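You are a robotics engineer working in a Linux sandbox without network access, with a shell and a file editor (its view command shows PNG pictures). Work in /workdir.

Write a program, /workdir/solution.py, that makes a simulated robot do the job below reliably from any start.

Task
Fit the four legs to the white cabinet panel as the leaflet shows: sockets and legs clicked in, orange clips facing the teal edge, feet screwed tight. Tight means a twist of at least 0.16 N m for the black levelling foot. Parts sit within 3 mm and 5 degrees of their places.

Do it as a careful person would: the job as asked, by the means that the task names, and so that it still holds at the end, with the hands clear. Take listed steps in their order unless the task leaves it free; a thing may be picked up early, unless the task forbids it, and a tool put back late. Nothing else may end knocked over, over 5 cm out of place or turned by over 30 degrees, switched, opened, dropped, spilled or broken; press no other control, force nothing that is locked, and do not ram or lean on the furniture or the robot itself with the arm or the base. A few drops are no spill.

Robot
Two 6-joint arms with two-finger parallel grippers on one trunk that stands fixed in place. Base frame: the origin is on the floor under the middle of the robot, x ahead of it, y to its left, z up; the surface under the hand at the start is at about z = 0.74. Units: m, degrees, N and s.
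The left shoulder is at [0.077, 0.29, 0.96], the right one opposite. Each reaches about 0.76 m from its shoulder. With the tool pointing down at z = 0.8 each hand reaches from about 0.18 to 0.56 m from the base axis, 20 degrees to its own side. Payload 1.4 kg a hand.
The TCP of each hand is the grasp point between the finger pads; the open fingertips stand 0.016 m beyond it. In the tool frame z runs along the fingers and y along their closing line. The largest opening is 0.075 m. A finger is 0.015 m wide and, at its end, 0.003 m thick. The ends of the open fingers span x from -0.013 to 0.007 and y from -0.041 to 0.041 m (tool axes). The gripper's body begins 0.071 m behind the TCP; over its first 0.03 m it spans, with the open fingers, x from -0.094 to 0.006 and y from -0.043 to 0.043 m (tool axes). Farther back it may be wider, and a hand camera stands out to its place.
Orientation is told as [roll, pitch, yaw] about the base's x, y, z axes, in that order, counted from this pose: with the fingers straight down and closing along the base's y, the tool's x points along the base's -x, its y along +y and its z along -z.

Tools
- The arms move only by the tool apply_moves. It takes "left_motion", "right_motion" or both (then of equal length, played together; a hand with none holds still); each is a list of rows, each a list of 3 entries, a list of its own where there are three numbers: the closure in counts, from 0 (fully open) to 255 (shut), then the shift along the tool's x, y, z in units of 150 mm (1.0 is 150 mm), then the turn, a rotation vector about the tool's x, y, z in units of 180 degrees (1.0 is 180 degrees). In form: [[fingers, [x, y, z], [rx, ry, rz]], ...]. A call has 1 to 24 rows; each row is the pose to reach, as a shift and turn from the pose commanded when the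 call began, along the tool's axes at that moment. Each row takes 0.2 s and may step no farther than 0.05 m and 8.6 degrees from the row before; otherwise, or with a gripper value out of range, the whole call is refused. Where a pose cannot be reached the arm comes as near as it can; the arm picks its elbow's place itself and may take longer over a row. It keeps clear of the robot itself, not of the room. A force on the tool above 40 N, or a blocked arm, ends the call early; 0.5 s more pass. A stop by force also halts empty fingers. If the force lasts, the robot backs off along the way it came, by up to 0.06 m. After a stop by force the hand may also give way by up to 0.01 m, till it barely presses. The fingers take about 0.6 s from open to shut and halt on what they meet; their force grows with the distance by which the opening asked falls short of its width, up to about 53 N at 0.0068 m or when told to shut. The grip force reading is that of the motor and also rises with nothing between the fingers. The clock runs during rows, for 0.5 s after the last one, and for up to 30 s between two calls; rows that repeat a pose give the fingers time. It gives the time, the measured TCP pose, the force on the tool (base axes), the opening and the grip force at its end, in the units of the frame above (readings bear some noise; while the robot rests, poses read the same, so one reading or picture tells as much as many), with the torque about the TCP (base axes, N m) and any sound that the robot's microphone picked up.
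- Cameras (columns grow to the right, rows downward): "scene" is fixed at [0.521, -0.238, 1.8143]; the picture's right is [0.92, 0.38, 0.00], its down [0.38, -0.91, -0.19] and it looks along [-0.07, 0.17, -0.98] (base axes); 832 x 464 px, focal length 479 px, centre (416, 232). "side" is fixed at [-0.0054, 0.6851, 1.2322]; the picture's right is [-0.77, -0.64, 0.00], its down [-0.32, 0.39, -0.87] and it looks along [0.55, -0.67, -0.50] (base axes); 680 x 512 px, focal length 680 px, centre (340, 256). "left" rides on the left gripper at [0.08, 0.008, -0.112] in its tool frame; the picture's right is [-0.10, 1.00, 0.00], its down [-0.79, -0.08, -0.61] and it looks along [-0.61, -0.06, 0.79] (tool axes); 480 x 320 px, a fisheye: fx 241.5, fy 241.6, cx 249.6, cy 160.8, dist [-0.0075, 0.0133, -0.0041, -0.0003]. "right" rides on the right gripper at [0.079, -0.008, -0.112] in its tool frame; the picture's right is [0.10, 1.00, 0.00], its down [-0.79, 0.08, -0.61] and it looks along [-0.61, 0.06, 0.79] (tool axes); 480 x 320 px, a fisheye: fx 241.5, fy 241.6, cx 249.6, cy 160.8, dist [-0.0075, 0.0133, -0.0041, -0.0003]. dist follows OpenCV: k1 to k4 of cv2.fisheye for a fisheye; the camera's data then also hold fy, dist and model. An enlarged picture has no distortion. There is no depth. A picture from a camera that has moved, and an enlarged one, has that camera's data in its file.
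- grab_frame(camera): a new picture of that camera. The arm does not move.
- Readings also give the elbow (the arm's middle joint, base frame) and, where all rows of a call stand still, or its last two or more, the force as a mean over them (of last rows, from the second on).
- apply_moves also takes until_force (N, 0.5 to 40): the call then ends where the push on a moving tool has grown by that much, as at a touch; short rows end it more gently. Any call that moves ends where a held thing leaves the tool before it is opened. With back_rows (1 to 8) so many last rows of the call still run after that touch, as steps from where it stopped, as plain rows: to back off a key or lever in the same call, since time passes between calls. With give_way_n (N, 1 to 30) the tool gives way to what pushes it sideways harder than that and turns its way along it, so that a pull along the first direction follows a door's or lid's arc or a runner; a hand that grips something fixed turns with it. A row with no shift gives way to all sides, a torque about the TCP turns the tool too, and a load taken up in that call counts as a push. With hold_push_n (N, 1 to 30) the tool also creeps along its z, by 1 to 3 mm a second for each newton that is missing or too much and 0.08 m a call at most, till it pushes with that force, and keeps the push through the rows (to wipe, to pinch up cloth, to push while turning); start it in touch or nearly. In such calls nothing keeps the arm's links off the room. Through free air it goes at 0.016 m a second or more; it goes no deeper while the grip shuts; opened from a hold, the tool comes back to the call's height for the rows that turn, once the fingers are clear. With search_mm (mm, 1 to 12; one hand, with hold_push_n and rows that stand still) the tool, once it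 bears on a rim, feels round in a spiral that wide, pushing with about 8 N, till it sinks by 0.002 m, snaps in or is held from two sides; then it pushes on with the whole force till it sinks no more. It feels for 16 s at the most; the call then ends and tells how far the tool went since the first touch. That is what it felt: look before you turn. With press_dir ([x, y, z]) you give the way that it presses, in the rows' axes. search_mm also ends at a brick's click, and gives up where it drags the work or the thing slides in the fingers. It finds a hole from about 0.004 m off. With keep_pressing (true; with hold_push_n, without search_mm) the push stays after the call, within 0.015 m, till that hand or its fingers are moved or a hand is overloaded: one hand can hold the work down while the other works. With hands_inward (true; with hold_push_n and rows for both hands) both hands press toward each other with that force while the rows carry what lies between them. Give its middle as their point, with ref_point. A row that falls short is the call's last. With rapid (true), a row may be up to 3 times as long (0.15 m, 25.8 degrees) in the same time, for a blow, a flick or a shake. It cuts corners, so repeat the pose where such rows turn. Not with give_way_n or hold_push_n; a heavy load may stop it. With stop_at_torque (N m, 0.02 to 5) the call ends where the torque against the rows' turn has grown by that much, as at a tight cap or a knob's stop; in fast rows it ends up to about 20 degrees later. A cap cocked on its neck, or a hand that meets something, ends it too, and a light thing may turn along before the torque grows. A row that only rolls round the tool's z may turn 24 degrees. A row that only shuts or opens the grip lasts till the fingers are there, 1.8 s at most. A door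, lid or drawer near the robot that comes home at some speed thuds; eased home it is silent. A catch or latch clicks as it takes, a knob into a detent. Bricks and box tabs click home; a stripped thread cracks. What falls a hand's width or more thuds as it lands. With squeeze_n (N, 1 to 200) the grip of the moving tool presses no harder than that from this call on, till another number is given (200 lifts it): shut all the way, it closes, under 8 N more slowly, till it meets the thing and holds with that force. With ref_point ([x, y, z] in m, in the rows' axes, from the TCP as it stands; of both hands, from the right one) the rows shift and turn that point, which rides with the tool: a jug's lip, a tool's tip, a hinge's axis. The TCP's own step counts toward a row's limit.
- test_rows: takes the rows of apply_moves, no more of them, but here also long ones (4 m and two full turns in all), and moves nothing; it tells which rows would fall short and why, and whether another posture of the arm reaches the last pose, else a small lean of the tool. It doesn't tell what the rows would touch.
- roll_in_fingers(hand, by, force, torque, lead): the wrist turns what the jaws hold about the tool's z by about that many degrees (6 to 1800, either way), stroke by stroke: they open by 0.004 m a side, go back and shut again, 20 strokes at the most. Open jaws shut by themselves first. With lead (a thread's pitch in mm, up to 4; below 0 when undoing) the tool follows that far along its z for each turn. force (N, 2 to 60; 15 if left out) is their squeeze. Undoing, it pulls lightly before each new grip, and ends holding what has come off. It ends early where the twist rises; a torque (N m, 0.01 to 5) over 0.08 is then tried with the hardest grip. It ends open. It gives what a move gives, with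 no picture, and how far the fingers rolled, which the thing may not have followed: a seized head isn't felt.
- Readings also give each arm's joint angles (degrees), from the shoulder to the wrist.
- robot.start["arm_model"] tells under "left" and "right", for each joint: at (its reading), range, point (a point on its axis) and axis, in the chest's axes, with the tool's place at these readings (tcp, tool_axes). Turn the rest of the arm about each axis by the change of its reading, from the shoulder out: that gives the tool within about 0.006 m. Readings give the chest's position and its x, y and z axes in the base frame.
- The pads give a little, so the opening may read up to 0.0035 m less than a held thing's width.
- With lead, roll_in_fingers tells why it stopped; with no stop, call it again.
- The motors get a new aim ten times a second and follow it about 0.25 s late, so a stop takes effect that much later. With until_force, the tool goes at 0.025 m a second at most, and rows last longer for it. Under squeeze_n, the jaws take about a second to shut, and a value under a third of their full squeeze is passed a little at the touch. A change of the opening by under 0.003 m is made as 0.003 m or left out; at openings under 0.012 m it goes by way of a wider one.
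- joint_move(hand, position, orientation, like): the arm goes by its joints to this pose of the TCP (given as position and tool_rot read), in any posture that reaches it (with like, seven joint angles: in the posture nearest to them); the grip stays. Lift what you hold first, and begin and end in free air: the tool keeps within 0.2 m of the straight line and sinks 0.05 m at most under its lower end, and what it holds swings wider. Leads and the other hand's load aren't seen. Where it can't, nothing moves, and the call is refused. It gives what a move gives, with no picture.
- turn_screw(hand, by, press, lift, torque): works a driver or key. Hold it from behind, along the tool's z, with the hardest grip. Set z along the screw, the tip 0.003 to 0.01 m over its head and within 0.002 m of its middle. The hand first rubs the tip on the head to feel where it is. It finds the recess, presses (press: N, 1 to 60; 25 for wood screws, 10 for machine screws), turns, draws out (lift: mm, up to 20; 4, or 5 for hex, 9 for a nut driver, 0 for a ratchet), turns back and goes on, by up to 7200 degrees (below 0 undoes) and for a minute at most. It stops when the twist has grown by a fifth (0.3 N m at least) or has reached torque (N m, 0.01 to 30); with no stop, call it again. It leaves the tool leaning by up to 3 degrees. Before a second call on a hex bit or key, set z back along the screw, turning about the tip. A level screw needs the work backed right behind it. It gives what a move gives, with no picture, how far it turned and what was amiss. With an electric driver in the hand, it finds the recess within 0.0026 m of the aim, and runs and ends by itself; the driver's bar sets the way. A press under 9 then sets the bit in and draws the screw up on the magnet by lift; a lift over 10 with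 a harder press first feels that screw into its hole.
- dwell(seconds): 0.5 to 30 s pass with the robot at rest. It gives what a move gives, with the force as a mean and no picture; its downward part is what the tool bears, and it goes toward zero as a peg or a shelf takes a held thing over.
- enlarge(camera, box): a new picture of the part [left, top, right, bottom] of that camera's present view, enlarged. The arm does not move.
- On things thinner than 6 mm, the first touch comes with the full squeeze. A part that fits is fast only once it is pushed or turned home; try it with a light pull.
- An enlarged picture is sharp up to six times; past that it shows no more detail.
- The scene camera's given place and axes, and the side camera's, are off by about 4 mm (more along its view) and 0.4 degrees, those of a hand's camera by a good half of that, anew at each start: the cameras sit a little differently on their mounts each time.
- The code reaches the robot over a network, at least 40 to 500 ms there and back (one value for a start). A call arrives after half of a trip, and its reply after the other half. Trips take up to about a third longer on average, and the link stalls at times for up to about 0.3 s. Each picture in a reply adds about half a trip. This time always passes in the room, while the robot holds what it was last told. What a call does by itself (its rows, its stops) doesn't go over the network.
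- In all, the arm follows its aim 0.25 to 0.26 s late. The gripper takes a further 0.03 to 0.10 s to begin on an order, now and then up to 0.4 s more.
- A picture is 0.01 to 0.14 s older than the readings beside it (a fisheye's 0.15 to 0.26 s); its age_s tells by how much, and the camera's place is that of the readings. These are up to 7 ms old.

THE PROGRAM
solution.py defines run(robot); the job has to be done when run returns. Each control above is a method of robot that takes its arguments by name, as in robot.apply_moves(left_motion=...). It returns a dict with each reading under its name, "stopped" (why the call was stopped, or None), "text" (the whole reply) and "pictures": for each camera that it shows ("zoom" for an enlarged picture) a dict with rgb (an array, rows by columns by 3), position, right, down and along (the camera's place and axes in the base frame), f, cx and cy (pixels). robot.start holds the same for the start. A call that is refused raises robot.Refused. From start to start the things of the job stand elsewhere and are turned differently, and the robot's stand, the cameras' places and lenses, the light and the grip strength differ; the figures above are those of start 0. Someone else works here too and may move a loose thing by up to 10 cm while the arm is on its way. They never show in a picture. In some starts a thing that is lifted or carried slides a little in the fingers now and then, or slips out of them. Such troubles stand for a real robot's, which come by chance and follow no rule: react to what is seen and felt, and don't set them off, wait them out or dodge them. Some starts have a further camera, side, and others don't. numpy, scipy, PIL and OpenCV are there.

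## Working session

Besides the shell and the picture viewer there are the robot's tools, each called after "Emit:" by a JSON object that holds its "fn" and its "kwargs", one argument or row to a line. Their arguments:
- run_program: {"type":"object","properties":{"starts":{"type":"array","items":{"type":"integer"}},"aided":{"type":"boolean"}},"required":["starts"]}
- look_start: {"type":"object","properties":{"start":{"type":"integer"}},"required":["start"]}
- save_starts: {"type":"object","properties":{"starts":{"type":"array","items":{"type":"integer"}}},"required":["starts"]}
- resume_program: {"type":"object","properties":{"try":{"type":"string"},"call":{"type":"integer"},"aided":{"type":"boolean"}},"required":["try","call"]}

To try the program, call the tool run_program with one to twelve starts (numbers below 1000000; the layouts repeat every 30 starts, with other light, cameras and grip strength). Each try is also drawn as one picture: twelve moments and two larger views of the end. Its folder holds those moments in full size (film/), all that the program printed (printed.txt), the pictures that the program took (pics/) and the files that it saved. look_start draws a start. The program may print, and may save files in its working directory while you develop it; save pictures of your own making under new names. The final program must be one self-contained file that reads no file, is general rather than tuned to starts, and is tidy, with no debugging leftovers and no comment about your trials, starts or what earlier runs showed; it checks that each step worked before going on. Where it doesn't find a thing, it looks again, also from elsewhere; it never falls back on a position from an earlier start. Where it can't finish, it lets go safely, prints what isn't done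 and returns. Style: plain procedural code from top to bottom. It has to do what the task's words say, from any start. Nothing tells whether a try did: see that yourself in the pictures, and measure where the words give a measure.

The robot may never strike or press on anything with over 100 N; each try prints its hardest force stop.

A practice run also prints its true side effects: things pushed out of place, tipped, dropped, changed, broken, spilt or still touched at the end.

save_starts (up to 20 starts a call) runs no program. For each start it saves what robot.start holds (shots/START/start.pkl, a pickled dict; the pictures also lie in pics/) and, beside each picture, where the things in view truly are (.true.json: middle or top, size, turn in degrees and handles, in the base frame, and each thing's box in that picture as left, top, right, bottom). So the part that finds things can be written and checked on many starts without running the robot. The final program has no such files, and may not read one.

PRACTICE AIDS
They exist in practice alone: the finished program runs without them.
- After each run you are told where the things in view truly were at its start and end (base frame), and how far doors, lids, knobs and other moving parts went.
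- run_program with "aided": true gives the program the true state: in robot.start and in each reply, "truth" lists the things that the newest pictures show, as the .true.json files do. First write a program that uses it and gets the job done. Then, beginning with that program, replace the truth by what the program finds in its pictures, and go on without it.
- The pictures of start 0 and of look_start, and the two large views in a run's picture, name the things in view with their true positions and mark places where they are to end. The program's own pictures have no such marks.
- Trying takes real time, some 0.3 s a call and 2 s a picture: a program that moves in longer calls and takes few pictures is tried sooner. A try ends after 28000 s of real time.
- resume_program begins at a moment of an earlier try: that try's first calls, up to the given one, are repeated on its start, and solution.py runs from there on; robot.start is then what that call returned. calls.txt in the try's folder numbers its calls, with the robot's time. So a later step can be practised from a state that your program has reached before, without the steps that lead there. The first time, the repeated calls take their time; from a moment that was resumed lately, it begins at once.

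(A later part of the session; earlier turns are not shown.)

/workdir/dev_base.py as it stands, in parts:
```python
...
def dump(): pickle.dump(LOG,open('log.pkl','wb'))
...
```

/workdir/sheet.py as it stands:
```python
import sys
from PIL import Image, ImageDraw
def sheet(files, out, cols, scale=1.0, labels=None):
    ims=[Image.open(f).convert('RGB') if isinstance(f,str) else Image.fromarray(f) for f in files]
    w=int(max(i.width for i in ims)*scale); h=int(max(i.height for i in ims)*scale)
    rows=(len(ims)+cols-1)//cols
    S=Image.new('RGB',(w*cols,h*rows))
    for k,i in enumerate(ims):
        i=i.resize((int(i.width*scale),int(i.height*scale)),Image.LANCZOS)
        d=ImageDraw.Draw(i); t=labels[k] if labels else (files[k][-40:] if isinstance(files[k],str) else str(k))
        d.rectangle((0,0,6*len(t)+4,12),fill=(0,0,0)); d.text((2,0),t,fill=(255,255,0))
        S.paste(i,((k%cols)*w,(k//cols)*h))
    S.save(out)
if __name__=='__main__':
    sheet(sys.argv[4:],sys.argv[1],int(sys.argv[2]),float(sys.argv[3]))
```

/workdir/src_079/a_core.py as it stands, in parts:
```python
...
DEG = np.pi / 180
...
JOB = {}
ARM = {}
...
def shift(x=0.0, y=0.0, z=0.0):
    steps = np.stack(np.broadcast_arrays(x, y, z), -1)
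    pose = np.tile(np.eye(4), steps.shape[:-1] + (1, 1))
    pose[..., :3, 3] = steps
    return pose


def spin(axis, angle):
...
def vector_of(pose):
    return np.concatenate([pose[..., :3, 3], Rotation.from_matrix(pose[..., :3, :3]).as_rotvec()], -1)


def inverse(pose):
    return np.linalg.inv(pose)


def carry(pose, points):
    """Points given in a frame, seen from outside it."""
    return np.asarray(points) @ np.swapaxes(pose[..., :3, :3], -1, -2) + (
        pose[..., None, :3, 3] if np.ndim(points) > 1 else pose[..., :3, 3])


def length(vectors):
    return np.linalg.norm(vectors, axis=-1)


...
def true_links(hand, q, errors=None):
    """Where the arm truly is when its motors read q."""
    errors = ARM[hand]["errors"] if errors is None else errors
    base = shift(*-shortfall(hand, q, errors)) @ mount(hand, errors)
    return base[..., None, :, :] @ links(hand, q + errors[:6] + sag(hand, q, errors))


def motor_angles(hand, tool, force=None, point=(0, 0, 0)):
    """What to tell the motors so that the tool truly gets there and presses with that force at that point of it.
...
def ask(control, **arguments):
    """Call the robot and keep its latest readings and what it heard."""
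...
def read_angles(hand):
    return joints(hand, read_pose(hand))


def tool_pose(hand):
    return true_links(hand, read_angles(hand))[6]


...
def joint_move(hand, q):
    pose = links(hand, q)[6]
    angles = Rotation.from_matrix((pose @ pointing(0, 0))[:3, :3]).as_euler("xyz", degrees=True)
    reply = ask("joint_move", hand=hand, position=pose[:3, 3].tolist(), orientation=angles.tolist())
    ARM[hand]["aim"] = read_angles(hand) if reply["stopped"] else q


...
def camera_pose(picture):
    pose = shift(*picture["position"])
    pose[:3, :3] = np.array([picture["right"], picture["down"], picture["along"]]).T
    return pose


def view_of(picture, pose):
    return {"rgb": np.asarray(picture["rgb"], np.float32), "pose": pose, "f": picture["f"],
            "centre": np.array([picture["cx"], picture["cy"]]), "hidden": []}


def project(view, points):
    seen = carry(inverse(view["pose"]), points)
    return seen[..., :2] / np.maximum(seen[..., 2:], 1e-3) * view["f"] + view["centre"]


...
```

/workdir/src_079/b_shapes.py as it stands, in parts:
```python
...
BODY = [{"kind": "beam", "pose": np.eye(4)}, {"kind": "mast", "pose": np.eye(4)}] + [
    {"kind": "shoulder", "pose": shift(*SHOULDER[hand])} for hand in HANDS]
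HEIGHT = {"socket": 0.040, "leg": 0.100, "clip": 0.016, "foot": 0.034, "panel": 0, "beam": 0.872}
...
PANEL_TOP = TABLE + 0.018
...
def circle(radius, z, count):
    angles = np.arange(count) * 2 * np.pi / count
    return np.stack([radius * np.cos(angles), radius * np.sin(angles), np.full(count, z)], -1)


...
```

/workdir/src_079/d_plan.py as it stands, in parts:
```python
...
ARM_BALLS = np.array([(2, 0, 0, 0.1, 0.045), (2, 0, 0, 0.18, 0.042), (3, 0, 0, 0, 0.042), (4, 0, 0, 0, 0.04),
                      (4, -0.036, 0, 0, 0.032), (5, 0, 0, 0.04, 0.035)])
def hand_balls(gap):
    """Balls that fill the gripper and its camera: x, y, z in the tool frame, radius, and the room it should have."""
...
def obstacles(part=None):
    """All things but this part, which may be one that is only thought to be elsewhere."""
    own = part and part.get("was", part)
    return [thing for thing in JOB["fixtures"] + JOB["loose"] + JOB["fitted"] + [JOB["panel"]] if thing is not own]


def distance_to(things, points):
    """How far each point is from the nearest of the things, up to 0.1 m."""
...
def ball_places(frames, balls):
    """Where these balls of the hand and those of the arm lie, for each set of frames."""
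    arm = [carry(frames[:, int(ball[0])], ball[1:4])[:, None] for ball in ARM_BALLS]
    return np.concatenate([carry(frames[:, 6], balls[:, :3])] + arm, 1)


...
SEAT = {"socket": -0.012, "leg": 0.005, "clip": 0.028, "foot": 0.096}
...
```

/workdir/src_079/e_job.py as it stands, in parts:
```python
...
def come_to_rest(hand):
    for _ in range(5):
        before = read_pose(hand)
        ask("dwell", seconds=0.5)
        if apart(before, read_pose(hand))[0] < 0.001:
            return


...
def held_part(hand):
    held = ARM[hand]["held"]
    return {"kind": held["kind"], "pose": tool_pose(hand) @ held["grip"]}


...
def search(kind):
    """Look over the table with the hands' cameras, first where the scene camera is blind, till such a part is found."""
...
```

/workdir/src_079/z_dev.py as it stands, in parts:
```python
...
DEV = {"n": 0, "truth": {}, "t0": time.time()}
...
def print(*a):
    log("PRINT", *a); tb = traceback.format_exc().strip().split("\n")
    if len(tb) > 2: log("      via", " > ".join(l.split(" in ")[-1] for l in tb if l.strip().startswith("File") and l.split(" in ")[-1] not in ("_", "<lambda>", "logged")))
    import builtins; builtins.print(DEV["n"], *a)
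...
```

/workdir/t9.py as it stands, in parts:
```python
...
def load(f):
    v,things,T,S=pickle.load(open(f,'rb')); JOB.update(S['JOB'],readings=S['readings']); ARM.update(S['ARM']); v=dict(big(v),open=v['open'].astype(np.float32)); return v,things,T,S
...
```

```bash
cd /workdir && ./lg.sh 080_start326 380 397;  ./lg.sh 080_start326 440 480 | cut -c1-120; ls runs/080_start326/ | grep "z_04[2-7].*jpg" | tr '\n' ' '; grep -l "leant" runs/*/log.txt | tr '\n' ' '; cat src/b_shapes.py
```

```text
384 survey ccffffl panel [501.3 78.6] 179.8 off [-3.7 8.6 0. ]
384 STEP ('leg', 2) t 616
384 plan left 9.3 [720.7 384.8 755.2] tilt 93 stage [560. 450.]
388 look_at share 0.82 found 158 moved [3.4 2.4 -0.4] 5deg err[4.8 1.6 -1.2] tilt 89/90
389 steer 1 [1.5 -2.1 -1.5] 0.3deg lag [0.3 0.6 -0.6 0.3 -0.2 0.1]
392 steer 3 [-1.2 -0.2 -0.8] 0.5deg lag [0.1 -0.2 -0.1 -0.2 0.2 -0. ]
397 steer 5 [1. 0. 1.9] 0.2deg lag [0. -0.2 0.5 -0.4 -0.3 0.2]
440 steer 1 [-0.4 1.8 -2.3] 0.4deg lag [-0.3 -0.6 0.1 0.5 -0.3 -0.1]
442 enters True [-0.8 -0.6 -3.7] tilt 68
445 sinks False [2. -2.6 19.6]
445 stays_in False [3.1 -3.6 -3.4]
447 steer 2 [-0. 0.8 0.5] 0.4deg lag [0. -0.6 -0. 0.3 -0.3 -0.1]
452 enters True [-1. -0.8 -11.6] tilt 68
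453 ! ['the left forearm leant on something, up to 10 N: ']
453 sinks True [0.4 -4.8 2. ]
456 steer 1 [-1. 1.5 -0.3] 0.3deg lag [0.1 0.1 -0.7 1.2 0.3 -0.5]
460 at_hole share 1.00 found 66 moved [0.3 -5.5 0.1] [0.2 -0.1 2.3] | leg 0.88 141 top [-0.8 -1.9 2.3] tilt 0.6
461 steer 1 [-0.6 0.1 -1.5] 0.3deg lag [-0.2 0.2 0.3 -0.3 0. -0.2]
463 ! ['heard: snap']
463 pressed [-0.3 0.9 -1.2] tilt 0
465 steer 1 [-0.1 -0.1 -0.7] 0.2deg lag [0.1 -0.4 -0.4 0.4 0.2 0.2]
473 survey ccffff panel [504.8 74.3] -178.2 off [-3.2 9.2 0. ]
473 STEP ('clip', 3) t 773
473 END t 773
z_0421_hand.jpg z_0426_hand.jpg z_0428_hole.jpg z_0460_hole.jpg z_0473_survey.jpg runs/058_start211/log.txt runs/063_start228/log.txt runs/063_start277/log.txt runs/080_start326/log.txt 

# ---------------------------------------------------------------- shapes

# Tubes round the z axis: inner radius, outer radius, bottom, top. Boxes: two opposite corners.
TUBES = {
    "socket": [(0, 0.0073, 0, 0.012), (0, 0.0275, 0.012, 0.016), (0.0175, 0.0217, 0.016, 0.040)],
    "leg": [(0, 0.016, 0, 0.064), (0, 0.0155, 0.064, 0.100)],
    "clip": [(0.0168, 0.022, 0, 0.016)],
    "foot": [(0.0168, 0.021, 0, 0.024), (0, 0.0278, 0.024, 0.034)],
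    "shoulder": [(0, 0.06, -0.1, 0.065)],
    "mast": [(0, 0.06, 0.8, 1.8)],
}
BOXES = {
    "clip": [((0.021, -0.006, 0, 0.036, 0.006, 0.016)), ((0.036, -0.022, 0, 0.040, 0.022, 0.016))],
    "panel": [(-0.12, -0.15, -0.018, 0.126, 0.15, 0)],
    "rack": [(-0.032, -0.078, -0.016, 0.032, 0.078, 0)],
    "leaflet": [(0, -0.21, -0.02, 0.3, 0.21, 0)],
    "beam": [(-0.08, -0.43, 0.80, 0.165, 0.43, 0.872)],
    "table": [(-2, -2, -1, 2, 2, 0)],
    "cabinet": [(0.1, -1, -0.5, 1.2, -0.015, 0.185)],
}
BODY = [{"kind": "beam", "pose": np.eye(4)}, {"kind": "mast", "pose": np.eye(4)}] + [
    {"kind": "shoulder", "pose": shift(*SHOULDER[hand])} for hand in HANDS]
HEIGHT = {"socket": 0.040, "leg": 0.100, "clip": 0.016, "foot": 0.034, "panel": 0, "beam": 0.872}
NEEDED = {"socket": 4, "leg": 4, "clip": 2, "foot": 4}
PITCH = 0.004
# The tilts at which a part can come to rest, and at which it may lean on something after a fall.
RESTS = {"socket": (0, 29, 104, 180), "leg": (90, 0), "clip": (0,), "foot": (0, 74, 180)}
LEANS = {"socket": range(15, 180, 25), "leg": (65, 78, 102, 115), "clip": (-20, 20), "foot": range(15, 180, 25)}
# The panel's frame lies in the middle of its white top, with x toward the teal edge.
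PANEL_TOP = TABLE + 0.018
HOLES = np.array([(x, y, 0) for x in (-0.075, 0.075) for y in (-0.105, 0.105)])
# Corners of a finger in the tool frame: x, z and its thickness there.
FINGER = ((0.008, 0.018, 0.003), (-0.009, 0.018, 0.003), (0.008, -0.072, 0.024), (-0.094, -0.052, 0.024))
FINGERTIP = np.array([(x, y, 0.016) for x in (-0.008, 0.007) for y in (-0.003, 0.003)])
GRIPPER_BOXES = ((-0.096, -0.047, -0.097, 0.008, 0.047, -0.069), (-0.076, -0.032, -0.15, -0.012, 0.032, -0.097))
CAMERA_TILT = 38 * DEG


def circle(radius, z, count):
    angles = np.arange(count) * 2 * np.pi / count
    return np.stack([radius * np.cos(angles), radius * np.sin(angles), np.full(count, z)], -1)


def box_corners(box):
    return np.array([(box[i], box[j], box[k]) for i in (0, 3) for j in (1, 4) for k in (2, 5)])


def hull_points(kind, count=12):
    """Points that span a thing."""
    rings = [circle(outer, z, count) for _, outer, *ends in TUBES.get(kind, []) for z in ends]
    return np.concatenate(rings + [box_corners(box) for box in BOXES.get(kind, [])])


def outline(thing):
    return carry(thing["pose"], hull_points(thing["kind"]))


def middle(kind, pose):
    return carry(pose, (0, 0, HEIGHT[kind] / 2))


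def distance(kind, points):
    """How far points in a thing's own frame lie outside it."""
    radius, z = np.hypot(points[..., 0], points[..., 1]), points[..., 2]
    excesses = [np.stack([np.maximum(radius - outer, (inner or -1) - radius), np.maximum(low - z, z - high)], -1)
                for inner, outer, low, high in TUBES.get(kind, [])]
    excesses += [np.maximum(np.array(box[:3]) - points, points - box[3:]) for box in BOXES.get(kind, [])]
    return np.min([length(np.maximum(excess, 0)) + np.minimum(excess.max(-1), 0) for excess in excesses], 0)


def first_hit(kind, eye, rays):
    """How far unit rays from the eye go till they meet a thing, in its own frame."""
    rays = np.where(np.abs(rays) < 1e-9, 1e-9, rays)
    flat = (rays[:, :2] ** 2).sum(1)
    nearest = -rays[:, :2] @ eye[:2] / flat
    passing = eye[:2] @ eye[:2] - nearest**2 * flat
    hits = []
    for inner, outer, low, high in TUBES.get(kind, []):
        bore, body = (np.sqrt(np.maximum(radius**2 - passing, 0) / flat) for radius in (inner, outer - 5e-5))
        ends = (np.array([[low + 5e-5], [high - 5e-5]]) - eye[2]) / rays[:, 2]
        enter, leave = np.maximum(ends.min(0), nearest - body), np.minimum(ends.max(0), nearest + body)
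        enter = np.where(np.abs(enter - nearest) < bore, nearest + bore, enter)
        hits.append(np.where(enter < leave, enter, np.inf))
    for box in BOXES.get(kind, []):
        ends = (np.reshape(box, (2, 1, 3)) + [[[5e-5]], [[-5e-5]]] - eye) / rays
        enter, leave = ends.min(0).max(1), ends.max(0).min(1)
        hits.append(np.where(enter < leave, enter, np.inf))
    return np.min(hits, 0)


def lines(ends, spacing):
    """Points and directions along straight edges."""
    points, ways = [], []
    for start, end in np.array(ends, float).reshape(-1, 2, 3):
        count = max(int(length(end - start) / spacing), 1)
        points.append(start + (end - start) * (np.arange(count)[:, None] + 0.5) / count)
        ways.append(np.tile(unit(end - start), (count, 1)))
    return points, ways


def edges(kind, eye, spacing):
    """Points and directions along a thing's sharp edges and, as seen from the eye, its round sides."""
    if kind == "panel":
        corners = [(-0.12, -0.15, 0), (0.12, -0.15, 0), (0.12, 0.15, 0), (-0.12, 0.15, 0)]
        points, ways = lines([(corners[k - 1], corners[k]) for k in range(4)], spacing)
        ring = circle(0.0077, 0, 20)
        return points + [hole + ring for hole in HOLES], ways + [unit(np.cross(ring, UP))] * 4
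    ends, rings = [], []
    for inner, outer, low, high in TUBES.get(kind, []):
        rings += [circle(radius, z, int(2 * np.pi * radius / spacing))
                  for radius in (inner, outer) for z in (low, high)
                  if radius and not any(other[1] > outer and z in other[2:] for other in TUBES[kind])]
        for side in (-1, 1):
            angle = np.arctan2(eye[1], eye[0]) + side * np.arccos(outer / max(length(eye[:2]), outer))
            ends += [(outer * np.cos(angle), outer * np.sin(angle), z) for z in (low, high)]
    for box in BOXES.get(kind, []):
        corners = box_corners(box)
        ends += [corners[n] for k in range(8) for bit in (1, 2, 4) if not k & bit for n in (k, k + bit)]
    points, ways = lines(ends, spacing)
    return points + rings, ways + [unit(np.cross(UP, ring)) for ring in rings]
```

```bash
cd /workdir && for r in 058_start211 063_start228 063_start277; do echo $r; grep -B3 -A1 "leant" runs/$r/log.txt | grep -v "push\|dwell" | sed 's/  */ /g' | cut -c1-130 | head -14; done; ls runs/*/log.txt | wc -l; cat > t90.py <<'E'
exec(open('/workdir/t9.py').read().split("if __name__")[0])
v,things,T,S=load('runs/080_start326/z_0428_hole.pkl'); h='left'
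print('q',read_angles(h)/DEG,'errors',ARM[h]['errors'][:6]/DEG)
tool=tool_pose(h)
for dz in (0,-0.025,-0.03,-0.035,-0.05):
    q=motor_angles(h,shift(z=dz)@tool)[None]
    fr=true_links(h,q); balls=hand_balls(0.032); pts=ball_places(fr,balls)[0]
    rad=np.append(balls[:,3],ARM_BALLS[:,4])
    print(dz,'q',q[0]/DEG,'wrist',fr[0,3,:3,3]*1000,fr[0,4,:3,3]*1000,'elbow',fr[0,2,:3,3]*1000)
    for t in obstacles()+BODY:
        d=distance_to([t],pts)-rad
        if d.min()<0.03: print('   ',t['kind'],t.get('hole'),'hand %.1f'%(d[:-6].min()*1000),'arm',d[-6:]*1000)
for t in JOB['fixtures']: print(t['kind'],vector_of(t['pose'])*1000)
E
python t90.py; python sheet.py o.png 3 0.8 runs/080_start326/z_0426_hand.jpg runs/080_start326/z_0428_hole.jpg runs/080_start326/film/*10*.png 2>&1 | tail -1; ls runs/080_start326/film
```

```text
058_start211
407 at_hole share 1.00 found 69 moved [ 0.2 -1.4 -0.6] [ 0.1 -0. -0.3] | socket 1.00 21 top [ 0.2 -0.1 0. ] tilt 0.1
410 enters True [-0.2 0.3 -7.7] tilt 66
411 ! ['the left forearm leant on something, up to 8 N: ']
412 ! ['the left forearm leant on something, up to 10 N: ']
412 sinks True [-0.6 -0.2 -3.2]
413 ! ['the left forearm leant on something, up to 4 N: ']
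420 at_hole share 1.00 found 62 moved [ 0.3 -1.7 -0. ] [-0. 0. 0.9] | leg 0.90 150 top [2.3 1.8 4.4] tilt 2.2
063_start228
515 wide 0.94 53 m29 swing 1 near m31 m29
517 narrow 12
517 at_hole share 1.00 found 61 moved [-2.2 -1.6 -0.3] [ 0. 0.1 -0.3] | socket 1.00 21 top [-0.4 0.2 -0. ] tilt 0.6
519 ! ['the left forearm leant on something, up to 7 N: ']
520 ! ['the left forearm leant on something, up to 9 N: ']
521 ! ['the left forearm leant on something, up to 9 N: ']
522 ! ['the left forearm leant on something, up to 12 N: ']
523 ! ['the left forearm leant on something, up to 11 N: ']
523 enters True [-2.3 -1. -6. ] tilt 67
524 ! ['the left forearm leant on something, up to 13 N: ']
525 ! ['the left forearm leant on something, up to 14 N: ']
526 ! ['the left forearm leant on something, up to 12 N: ']
526 sinks False [ 2.5 -2.4 18.5]
063_start277
391 STEP ('leg', 1) t 800
391 plan left 13.0 [164.8 98. 755.6] tilt 91 drag [32. -0.2] top True tool tilt 46
394 look_at share 0.85 found 157 moved [-0.3 -1.6 -0.9] 2deg err[-2.6 -0.8 -1.3] tilt 89/90
401 ! ['the left forearm leant on something, up to 5 N: ']
402 ! ['the left forearm leant on something, up to 4 N: ']
410 survey ccfffflll panel [345.5 -27.6] 179.4 off [-10.5 2.4 0. ]
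121
q [-44.3  49.7  89.3  70.6 -61.   54.7] errors [-0.6  0.1 -0.8  1.7 -1.1  1.2]
0 q [-44.3  49.7  89.3  70.6 -61.   54.7] wrist [365.4   5.7 982.3] [339.1  33.  918.7] elbow [ 217.5  150.7 1126.3]
-0.025 q [-44.4  53.1  89.6  67.1 -61.   54.6] wrist [365.4   5.6 957.2] [339.1  33.  893.7] elbow [ 224.3  143.8 1114.2]
    leg 3 hand 61.8 arm [55.  58.  58.  60.  28.5 65. ]
-0.03 q [-44.4  53.8  89.6  66.4 -61.   54.6] wrist [365.4   5.6 952.2] [339.1  33.  888.7] elbow [ 225.7  142.5 1111.6]
    leg 3 hand 61.5 arm [55.  58.  58.  60.  27.7 65. ]
-0.035 q [-44.4  54.5  89.6  65.7 -61.   54.6] wrist [365.4   5.6 947.2] [339.1  33.  883.7] elbow [ 227.   141.1 1108.9]
    leg 3 hand 61.4 arm [55.  58.  58.  60.  27.3 65. ]
-0.05 q [-44.4  56.7  89.3  63.8 -61.   54.5] wrist [365.4   5.5 932.2] [339.1  33.  868.7] elbow [ 231.1  137.  1100.4]
    socket 2 hand 28.2 arm [55. 58. 58. 60. 68. 65.]
    leg 3 hand 61.4 arm [55.  58.  44.9 60.  27.3 65. ]
    panel None hand 21.3 arm [55. 58. 58. 60. 68. 65.]
rack [ 546.4 -131.5  756.     0.     0.  1466.1]
rack [ 531.4  293.5  756.     0.     0.  1466.1]
leaflet [  735.4    92.5   740.    -73.1 -1045.4  -126.6]
table [  0.   0. 740.   0.   0.   0.]
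cabinet [   0.  -317.5  740.     0.     0.     0. ]
beam [-3.5 12.6 -0.1  0.   0.  -1. ]
mast [-3.5 12.6 -0.1  0.   0.  -1. ]
shoulder [ 56.9 312.5 959.9   0.    0.   -1. ]
shoulder [  56.3 -287.5  959.9    0.     0.    -1. ]
00_0s.png
01_36s.png
02_76s.png
03_132s.png
04_187s.png
05_260s.png
06_353s.png
07_460s.png
08_595s.png
09_697s.png
10_817s.png
11_900s.png
```

```bash
cd /workdir && cat > t91.py <<'E'
exec(open('/workdir/t9.py').read().split("if __name__")[0])
for f,h,hole,up in (('080_start326/z_0428','left',2,0.028),('058_start211/z_0407','left',None,0.005),('063_start228/z_0517','left',None,0.028)):
    v,things,T,S=load('runs/%s_hole.pkl'%f)
    held=held_part(h); z=held['pose'][2,3]-(PANEL_TOP+SEAT['leg']+up)
    q=motor_angles(h,shift(z=-z)@tool_pose(h))[None]; fr=true_links(h,q)
    print(f,'drop',z*1000,'q',q[0]/DEG,'tcp',fr[0,6,:3,3]*1000,'z axis',fr[0,6,:3,2]*10)
    for t in JOB['fitted']+JOB['loose']:
        top=carry(t['pose'],circle(0.016,HEIGHT[t['kind']],24))
        for k in (3,4,5):
            loc=carry(inverse(fr[0,k]),top); i=length(loc).argmin()
            if length(loc[i])<0.11: print('   ',t['kind'],t.get('hole'),'frame',k,loc[i]*1000, 'centre',loc.mean(0)*1000)
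    print('   up in frames',[fr[0,k,2,:3].round(2).tolist() for k in (3,4,5)], 'z',fr[0,3:6,2,3]*1000)
E
python t91.py; ls runs/*/film/*.png | wc -l; python - <<'E'
from PIL import Image
import glob
print(Image.open('/workdir/start0/pics/000_side.png').size, Image.open('/workdir/runs/080_start326/film/10_817s.png').size)
E
```

```text
080_start326/z_0428 drop 20.87727460131539 q [-44.4  52.5  89.6  67.6 -61.   54.6] tcp [423.5 180.9 873. ] z axis [ 4.6  8.  -3.9]
    leg 3 frame 4 [-93.2  20.2   6.2] centre [-106.5   29.     6.1]
    leg 3 frame 5 [-35.7  88.4   6.2] centre [-35.9 104.4   6.1]
   up in frames [[0.51, 0.01, -0.86], [0.51, 0.76, -0.39], [0.92, 0.01, -0.39]] z [961.3 897.8 897.8]
058_start211/z_0407 drop 44.183656800610535 q [-44.9  53.7  89.5  64.3 -59.4  59.6] tcp [429.8 169.9 855. ] z axis [ 4.5  7.8 -4.3]
    leg 3 frame 3 [-88.6  18.1  54.6] centre [-102.3   22.3   47.5]
    leg 3 frame 4 [-88.6  25.9   5.9] centre [-102.3   34.1    5.9]
    leg 3 frame 5 [-25.8  88.7   5.9] centre [-26.2 104.6   5.9]
   up in frames [[0.47, 0.02, -0.88], [0.47, 0.77, -0.43], [0.9, 0.02, -0.43]] z [952.4 886.9 886.9]
063_start228/z_0517 drop 22.880749334542095 q [-46.6  51.5  91.   66.3 -60.3  55.7] tcp [411.3 174.  873.6] z axis [ 4.5  7.9 -4.1]
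    leg 3 frame 4 [-92.2  22.3   8.5] centre [-104.9   32.     8.4]
    leg 3 frame 5 [-38.5  86.7   8.5] centre [-38.7 102.7   8.4]
   up in frames [[0.55, -0.0, -0.83], [0.55, 0.73, -0.41], [0.91, 0.0, -0.41]] z [962.9 901.3 901.3]
2364
(680, 512) (640, 400)
```

View /workdir/start0/pics/000_side.png

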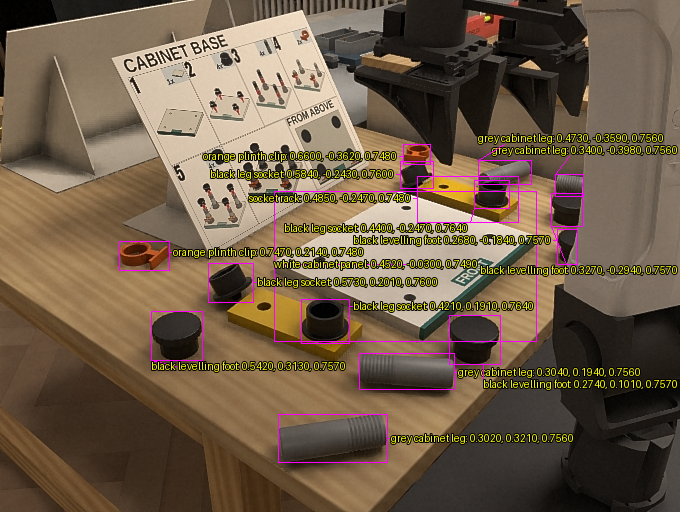

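```bash
cd /workdir && ls runs/080_start326/*.pkl | head -8; cat > x_wrist.py <<'E'
def script():
    h = "left"
    for n, q in enumerate(([-30, 10, 100, 0, 0, 0], [-30, 10, 100, -20, 70, 0], [-30, 10, 100, 70, -70, 0], [-30, 10, 100, 40, 0, 0])):
        q = np.array(q) * DEG
        joint_move(h, q); come_to_rest(h)
        fr = true_links(h, read_angles(h)[None])
        for cam in ("scene", "side"):
            try: pic = ask("grab_frame", camera=cam)["pictures"][cam]
            except Exception as e: print(e); continue
            v = view_of(pic, camera_pose(pic)); c = project(v, fr[0, 4, :3, 3]); r = 0.2 * v["f"] / length(fr[0, 4, :3, 3] - v["pose"][:3, 3])
            H, W = v["rgb"].shape[:2]
            box = [int(max(c[0] - r, 0)), int(max(c[1] - r, 0)), int(min(c[0] + r, W)), int(min(c[1] + r, H))]
            try: pic = ask("enlarge", camera=cam, box=box)["pictures"]["zoom"]
            except Exception as e: print(e); continue
            v = view_of(pic, camera_pose(pic)); pickle.dump((v, fr), open(f"w_{n}_{cam}.pkl", "wb"))
DEV.update(resume="/workdir/runs/080_start326/state_0080.pkl", script=script)
E
./mk.sh "$(cat x_wrist.py)"; python sheet.py o.png 4 0.6 runs/080_start329/z_04[1-6]*search.jpg runs/080_start329/z_0412_survey.jpg; awk '/^def parts_in/,/^def find_panel/' src/c_vision.py | head -70
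```

```text
runs/080_start326/cal_0039.pkl
runs/080_start326/cal_0073.pkl
runs/080_start326/s_0007.pkl
runs/080_start326/s_0080.pkl
runs/080_start326/s_0119.pkl
runs/080_start326/s_0151.pkl
runs/080_start326/s_0185.pkl
runs/080_start326/s_0216.pkl
2405 solution.py
def parts_in(view, known):
    """The loose parts in a picture, beside the things known already."""
    hide(view, known)
    red, green, blue = cv2.split(np.log(cv2.GaussianBlur(view["rgb"], (0, 0), 1.2) + 10))
    pixels = np.stack(np.meshgrid(*map(np.arange, red.shape[::-1])), -1)
    table = on_table(on_ray(view, pixels, TABLE + 0.018), -0.005) & (view["open"] > 0)
    if table.sum() < 2000:
        return []
    wood = np.percentile((red - blue)[table], 65)
    is_wood = table & (np.abs(red - blue - wood) < 0.1)
    darkness = np.median(red[is_wood]) - red
    grey = (wood - red + blue + 0.25 * np.clip(darkness - 0.5, 0, 1) > 0.28) & (darkness > -0.1) & (green - red < 0.2)
    orange = (table & (red - green > np.median((red - green)[is_wood]) + 0.26)).astype(np.uint8)
    for contour in cv2.findContours(orange, cv2.RETR_EXTERNAL, cv2.CHAIN_APPROX_SIMPLE)[0]:
        cv2.fillConvexPoly(orange, cv2.convexHull(contour), 1)
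    found = []
    for kinds, mask, smallest in ((("clip",), orange > 0, 0.008), (("socket", "foot", "leg"), grey, 0.012)):
        kinds = [kind for kind in kinds if count_of(kind, "fitted") < NEEDED[kind]]
        for point in blobs(view, mask & table, smallest, 0.036) if kinds else ():
            if any(covers(part, point) for part in found):
                continue
            part = max((match(view, kind, point, 0.034 if kind == "leg" else 0.014) for kind in kinds),
                       key=lambda part: part["merit"])
            point = middle(part["kind"], part["pose"])
            is_new = on_table(point, -0.02) and not any(covers(other, point) for other in found + known)
            if is_new and is_seen(part) and part["share"] * filling(view, mask, part) > 0.42:
                found.append(part)
    return found


def find_board(view, likeness, corners, xs, ys, turns):
    """Where a flat thing with these corners stands out most among the places given: contrast and pose."""
    points, ways = map(np.concatenate, lines([(corners[k - 1], corners[k]) for k in range(4)], 0.03))
    inward = corners.mean(0) - points
    inward = 0.008 * unit(inward - ways * (inward * ways).sum(1, keepdims=True))
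    x, y = (grid.ravel() for grid in np.meshgrid(xs, ys))
    best = (-1.0, None)
    for turn in turns * DEG:
        poses = shift(x, y) @ spin("z", turn)
        inner, outer = (project(view, carry(poses, points + side * inward)) for side in (1, -1))
        steps = np.clip(sample(likeness, inner) - sample(likeness, outer), -0.2, 0.4) * within(view, outer)
        if steps.mean(1).max() > best[0]:
            best = steps.mean(1).max(), poses[steps.mean(1).argmax()]
    return best


def top_corners(kind):
    return box_corners(BOXES[kind][0])[[1, 3, 7, 5]]


def find_panel(view):
```

Emit:
{"fn": "resume_program", "kwargs": {
  "try": "080_start326",
  "call": 80
}}

```text
start 326: the program ran to its end; ended at 155 s after 26 calls; force stops 0; side effects: none; picture: runs/081_start326/film.png
truly, at the start (base frame, m): white cabinet panel middle [0.502, 0.07, 0.749], turned -90.0 degrees; orange plinth clip middle [0.456, 0.372, 0.748], turned 177.0 degrees; orange plinth clip middle [0.555, -0.265, 0.748], turned 74.0 degrees; black leg socket middle [0.558, 0.429, 0.76], turned -20.0 degrees; grey cabinet leg middle [0.333, 0.151, 0.756], turned 137.0 degrees; black levelling foot middle [0.367, 0.315, 0.757], turned 162.0 degrees; black leg socket middle [0.504, -0.141, 0.764], turned -92.0 degrees; grey cabinet leg middle [0.652, -0.193, 0.756], turned 97.0 degrees; black levelling foot middle [0.325, -0.069, 0.757], turned 92.0 degrees; black leg socket middle [0.657, 0.309, 0.76], turned -177.0 degrees; grey cabinet leg middle [0.723, 0.377, 0.756], turned 7.0 degrees; black levelling foot middle [0.288, 0.419, 0.757], turned -139.0 degrees; black leg socket middle [0.594, -0.144, 0.764], turned -92.0 degrees; grey cabinet leg middle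 [0.41, -0.157, 0.756], turned 147.0 degrees; black levelling foot middle [0.444, -0.276, 0.757], turned -42.0 degrees; shelf pin box middle [0.374, -0.568, 0.903], turned -86.0 degrees
truly, at the end (base frame, m): white cabinet panel middle [0.502, 0.07, 0.749], turned -90.0 degrees; orange plinth clip middle [0.456, 0.372, 0.748], turned 177.0 degrees; orange plinth clip middle [0.555, -0.265, 0.748], turned 74.0 degrees; black leg socket middle [0.558, 0.429, 0.76], turned -20.0 degrees; grey cabinet leg middle [0.333, 0.151, 0.756], turned 137.0 degrees; black levelling foot middle [0.367, 0.315, 0.757], turned 162.0 degrees; black leg socket middle [0.504, -0.141, 0.764], turned -92.0 degrees; grey cabinet leg middle [0.652, -0.193, 0.756], turned 97.0 degrees; black levelling foot middle [0.325, -0.069, 0.757], turned 92.0 degrees; black leg socket middle [0.657, 0.309, 0.76], turned -177.0 degrees; grey cabinet leg middle [0.723, 0.377, 0.756], turned 7.0 degrees; black levelling foot middle [0.288, 0.419, 0.757], turned -139.0 degrees; black leg socket middle [0.594, -0.144, 0.764], turned -92.0 degrees; grey cabinet leg middle [0.41, -0.157, 0.756], turned 147.0 degrees; black levelling foot middle [0.444, -0.276, 0.757], turned -42.0 degrees; socket rack middle [0.535, 0.287, 0.748], turned -90.0 degrees
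solution.py:2377: UserWarning: Gimbal lock detected. Setting third angle to zero since it is not possible to uniquely determine all angles.
  if "script" in DEV: return DEV["script"]()
```

View /workdir/o.png

```text
read_image /workdir/o.png failed: ret.returncode=1, ret.stderr=b'convert: the picture is 4424x2464 pixels; each side may be at most 4096\n'
```

```bash
cd /workdir && cat sheet.py; cat > t92.py <<'E'
exec(open('/workdir/offl.py').read())
import os
out=[]
for f in sorted(glob.glob('runs/081_start326/w_*.pkl')):
    v,fr=pickle.load(open(f,'rb')); im=np.ascontiguousarray(v['rgb'].astype(np.uint8))
    im=(255*(im/255.)**0.55).astype(np.uint8)
    for b in ARM_BALLS:
        p=carry(fr[0,int(b[0])],b[1:4]); c=project(v,p); r=b[4]*v['f']/carry(inverse(v['pose']),p)[2]
        cv2.circle(im,(int(c[0]),int(c[1])),int(r),(0,255,0),1)
    for x in (-0.09,):
        c=project(v,carry(fr[0,4],(x,0,0))); cv2.circle(im,(int(c[0]),int(c[1])),3,(255,0,0),-1)
    out.append(cv2.resize(im,(480,int(480*im.shape[0]/im.shape[1]))))
sheet(out,'o.png',4,1.0,[str(i) for i in range(len(out))])
E
python t92.py
```

```text
import sys
from PIL import Image, ImageDraw
def sheet(files, out, cols, scale=1.0, labels=None):
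    ims=[Image.open(f).convert('RGB') if isinstance(f,str) else Image.fromarray(f) for f in files]
    w=int(max(i.width for i in ims)*scale); h=int(max(i.height for i in ims)*scale)
    rows=(len(ims)+cols-1)//cols
    S=Image.new('RGB',(w*cols,h*rows))
    for k,i in enumerate(ims):
        i=i.resize((int(i.width*scale),int(i.height*scale)),Image.LANCZOS)
        d=ImageDraw.Draw(i); t=labels[k] if labels else (files[k][-40:] if isinstance(files[k],str) else str(k))
        d.rectangle((0,0,6*len(t)+4,12),fill=(0,0,0)); d.text((2,0),t,fill=(255,255,0))
        S.paste(i,((k%cols)*w,(k//cols)*h))
    S.save(out)
if __name__=='__main__':
    sheet(sys.argv[4:],sys.argv[1],int(sys.argv[2]),float(sys.argv[3]))
```

View /workdir/o.png

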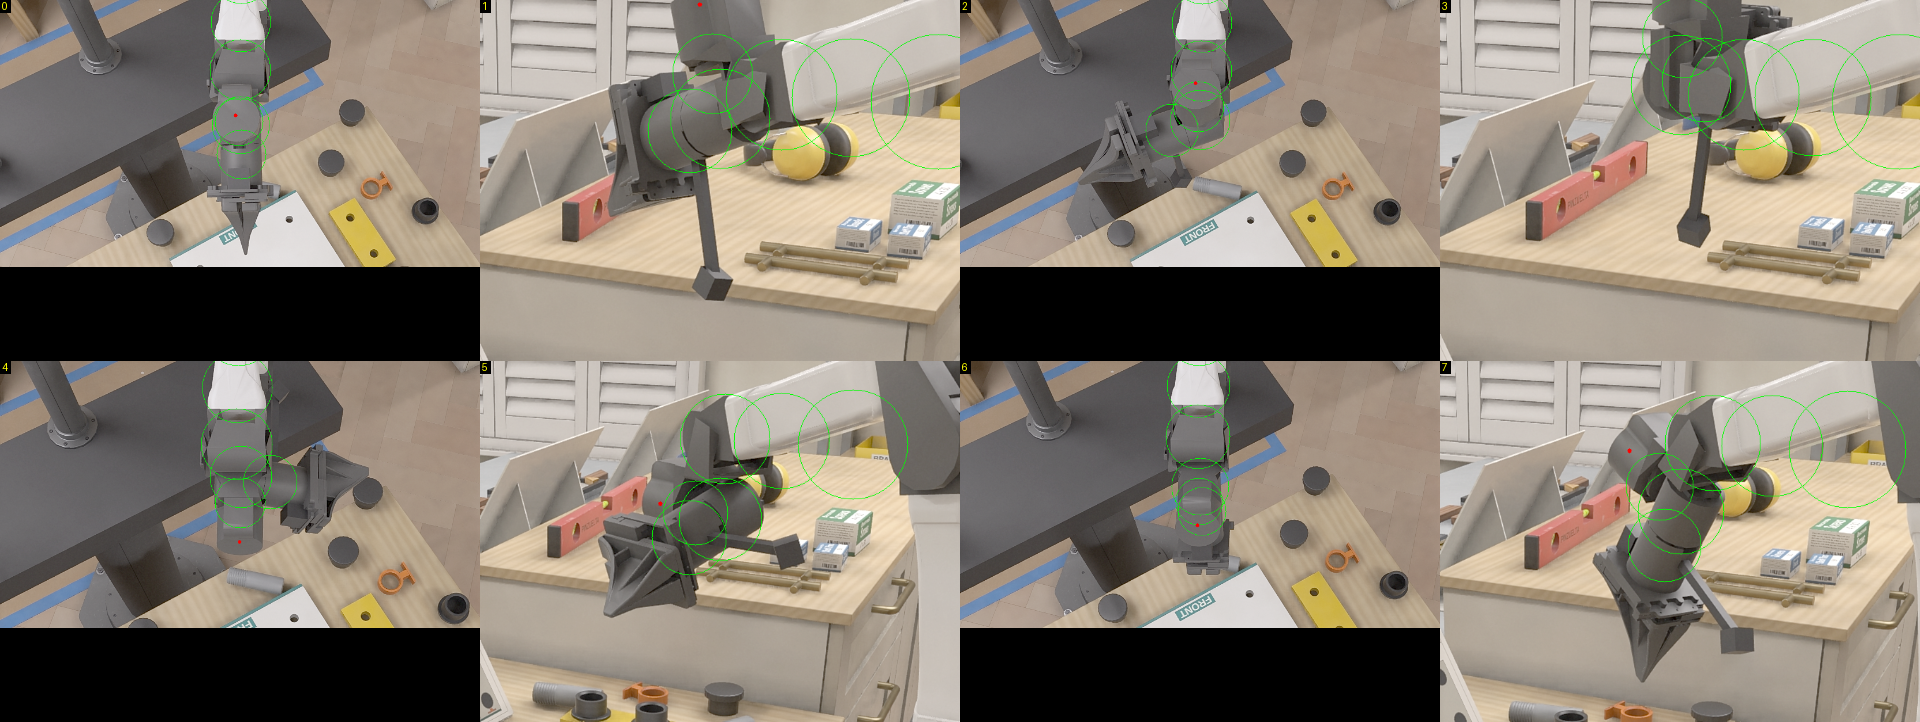

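```bash
cd /workdir && cat > t92.py <<'E'
exec(open('/workdir/offl.py').read())
out=[]
NEW=[(3,-0.07,0,0.074,0.04),(3,-0.04,0,0.03,0.035)]
for f in ('w_0_side','w_2_scene','w_3_side'):
    v,fr=pickle.load(open('runs/081_start326/%s.pkl'%f,'rb')); im=np.ascontiguousarray(v['rgb'].astype(np.uint8))
    im=(255*(im/255.)**0.5).astype(np.uint8)
    for b,col in [(b,(0,255,0)) for b in ARM_BALLS[2:5]]+[(b,(255,255,0)) for b in NEW]:
        p=carry(fr[0,int(b[0])],b[1:4]); c=project(v,p); r=b[4]*v['f']/carry(inverse(v['pose']),p)[2]
        cv2.circle(im,(int(c[0]),int(c[1])),int(r),col,1)
    for x in (-0.04,-0.095):
        for c in project(v,carry(fr[0,4]@spin('y',np.pi/2),circle(0.03,x,30))): cv2.circle(im,(int(c[0]),int(c[1])),1,(255,0,0),-1)
    c=project(v,carry(fr[0,4],(-0.03,0,0))); r=int(0.11*v['f']/carry(inverse(v['pose']),fr[0,4,:3,3])[2])
    im=im[max(int(c[1])-r,0):int(c[1])+r,max(int(c[0])-r,0):int(c[0])+r]
    out.append(cv2.resize(im,(500,int(500*im.shape[0]/im.shape[1])),interpolation=cv2.INTER_CUBIC))
sheet(out,'o.png',3,1.0,[str(i) for i in range(len(out))])
fs=sorted(glob.glob('runs/080_start329/z_04[1-6]*search.jpg'))+['runs/080_start329/z_0412_survey.jpg']
ims=[]
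from PIL import Image
for f in fs:
    i=Image.open(f); i.thumbnail((400,300)); ims.append(np.array(i))
sheet(ims,'o2.png',5,1.0,[f[-18:] for f in fs])
E
python t92.py
```

```text
(no output)
```

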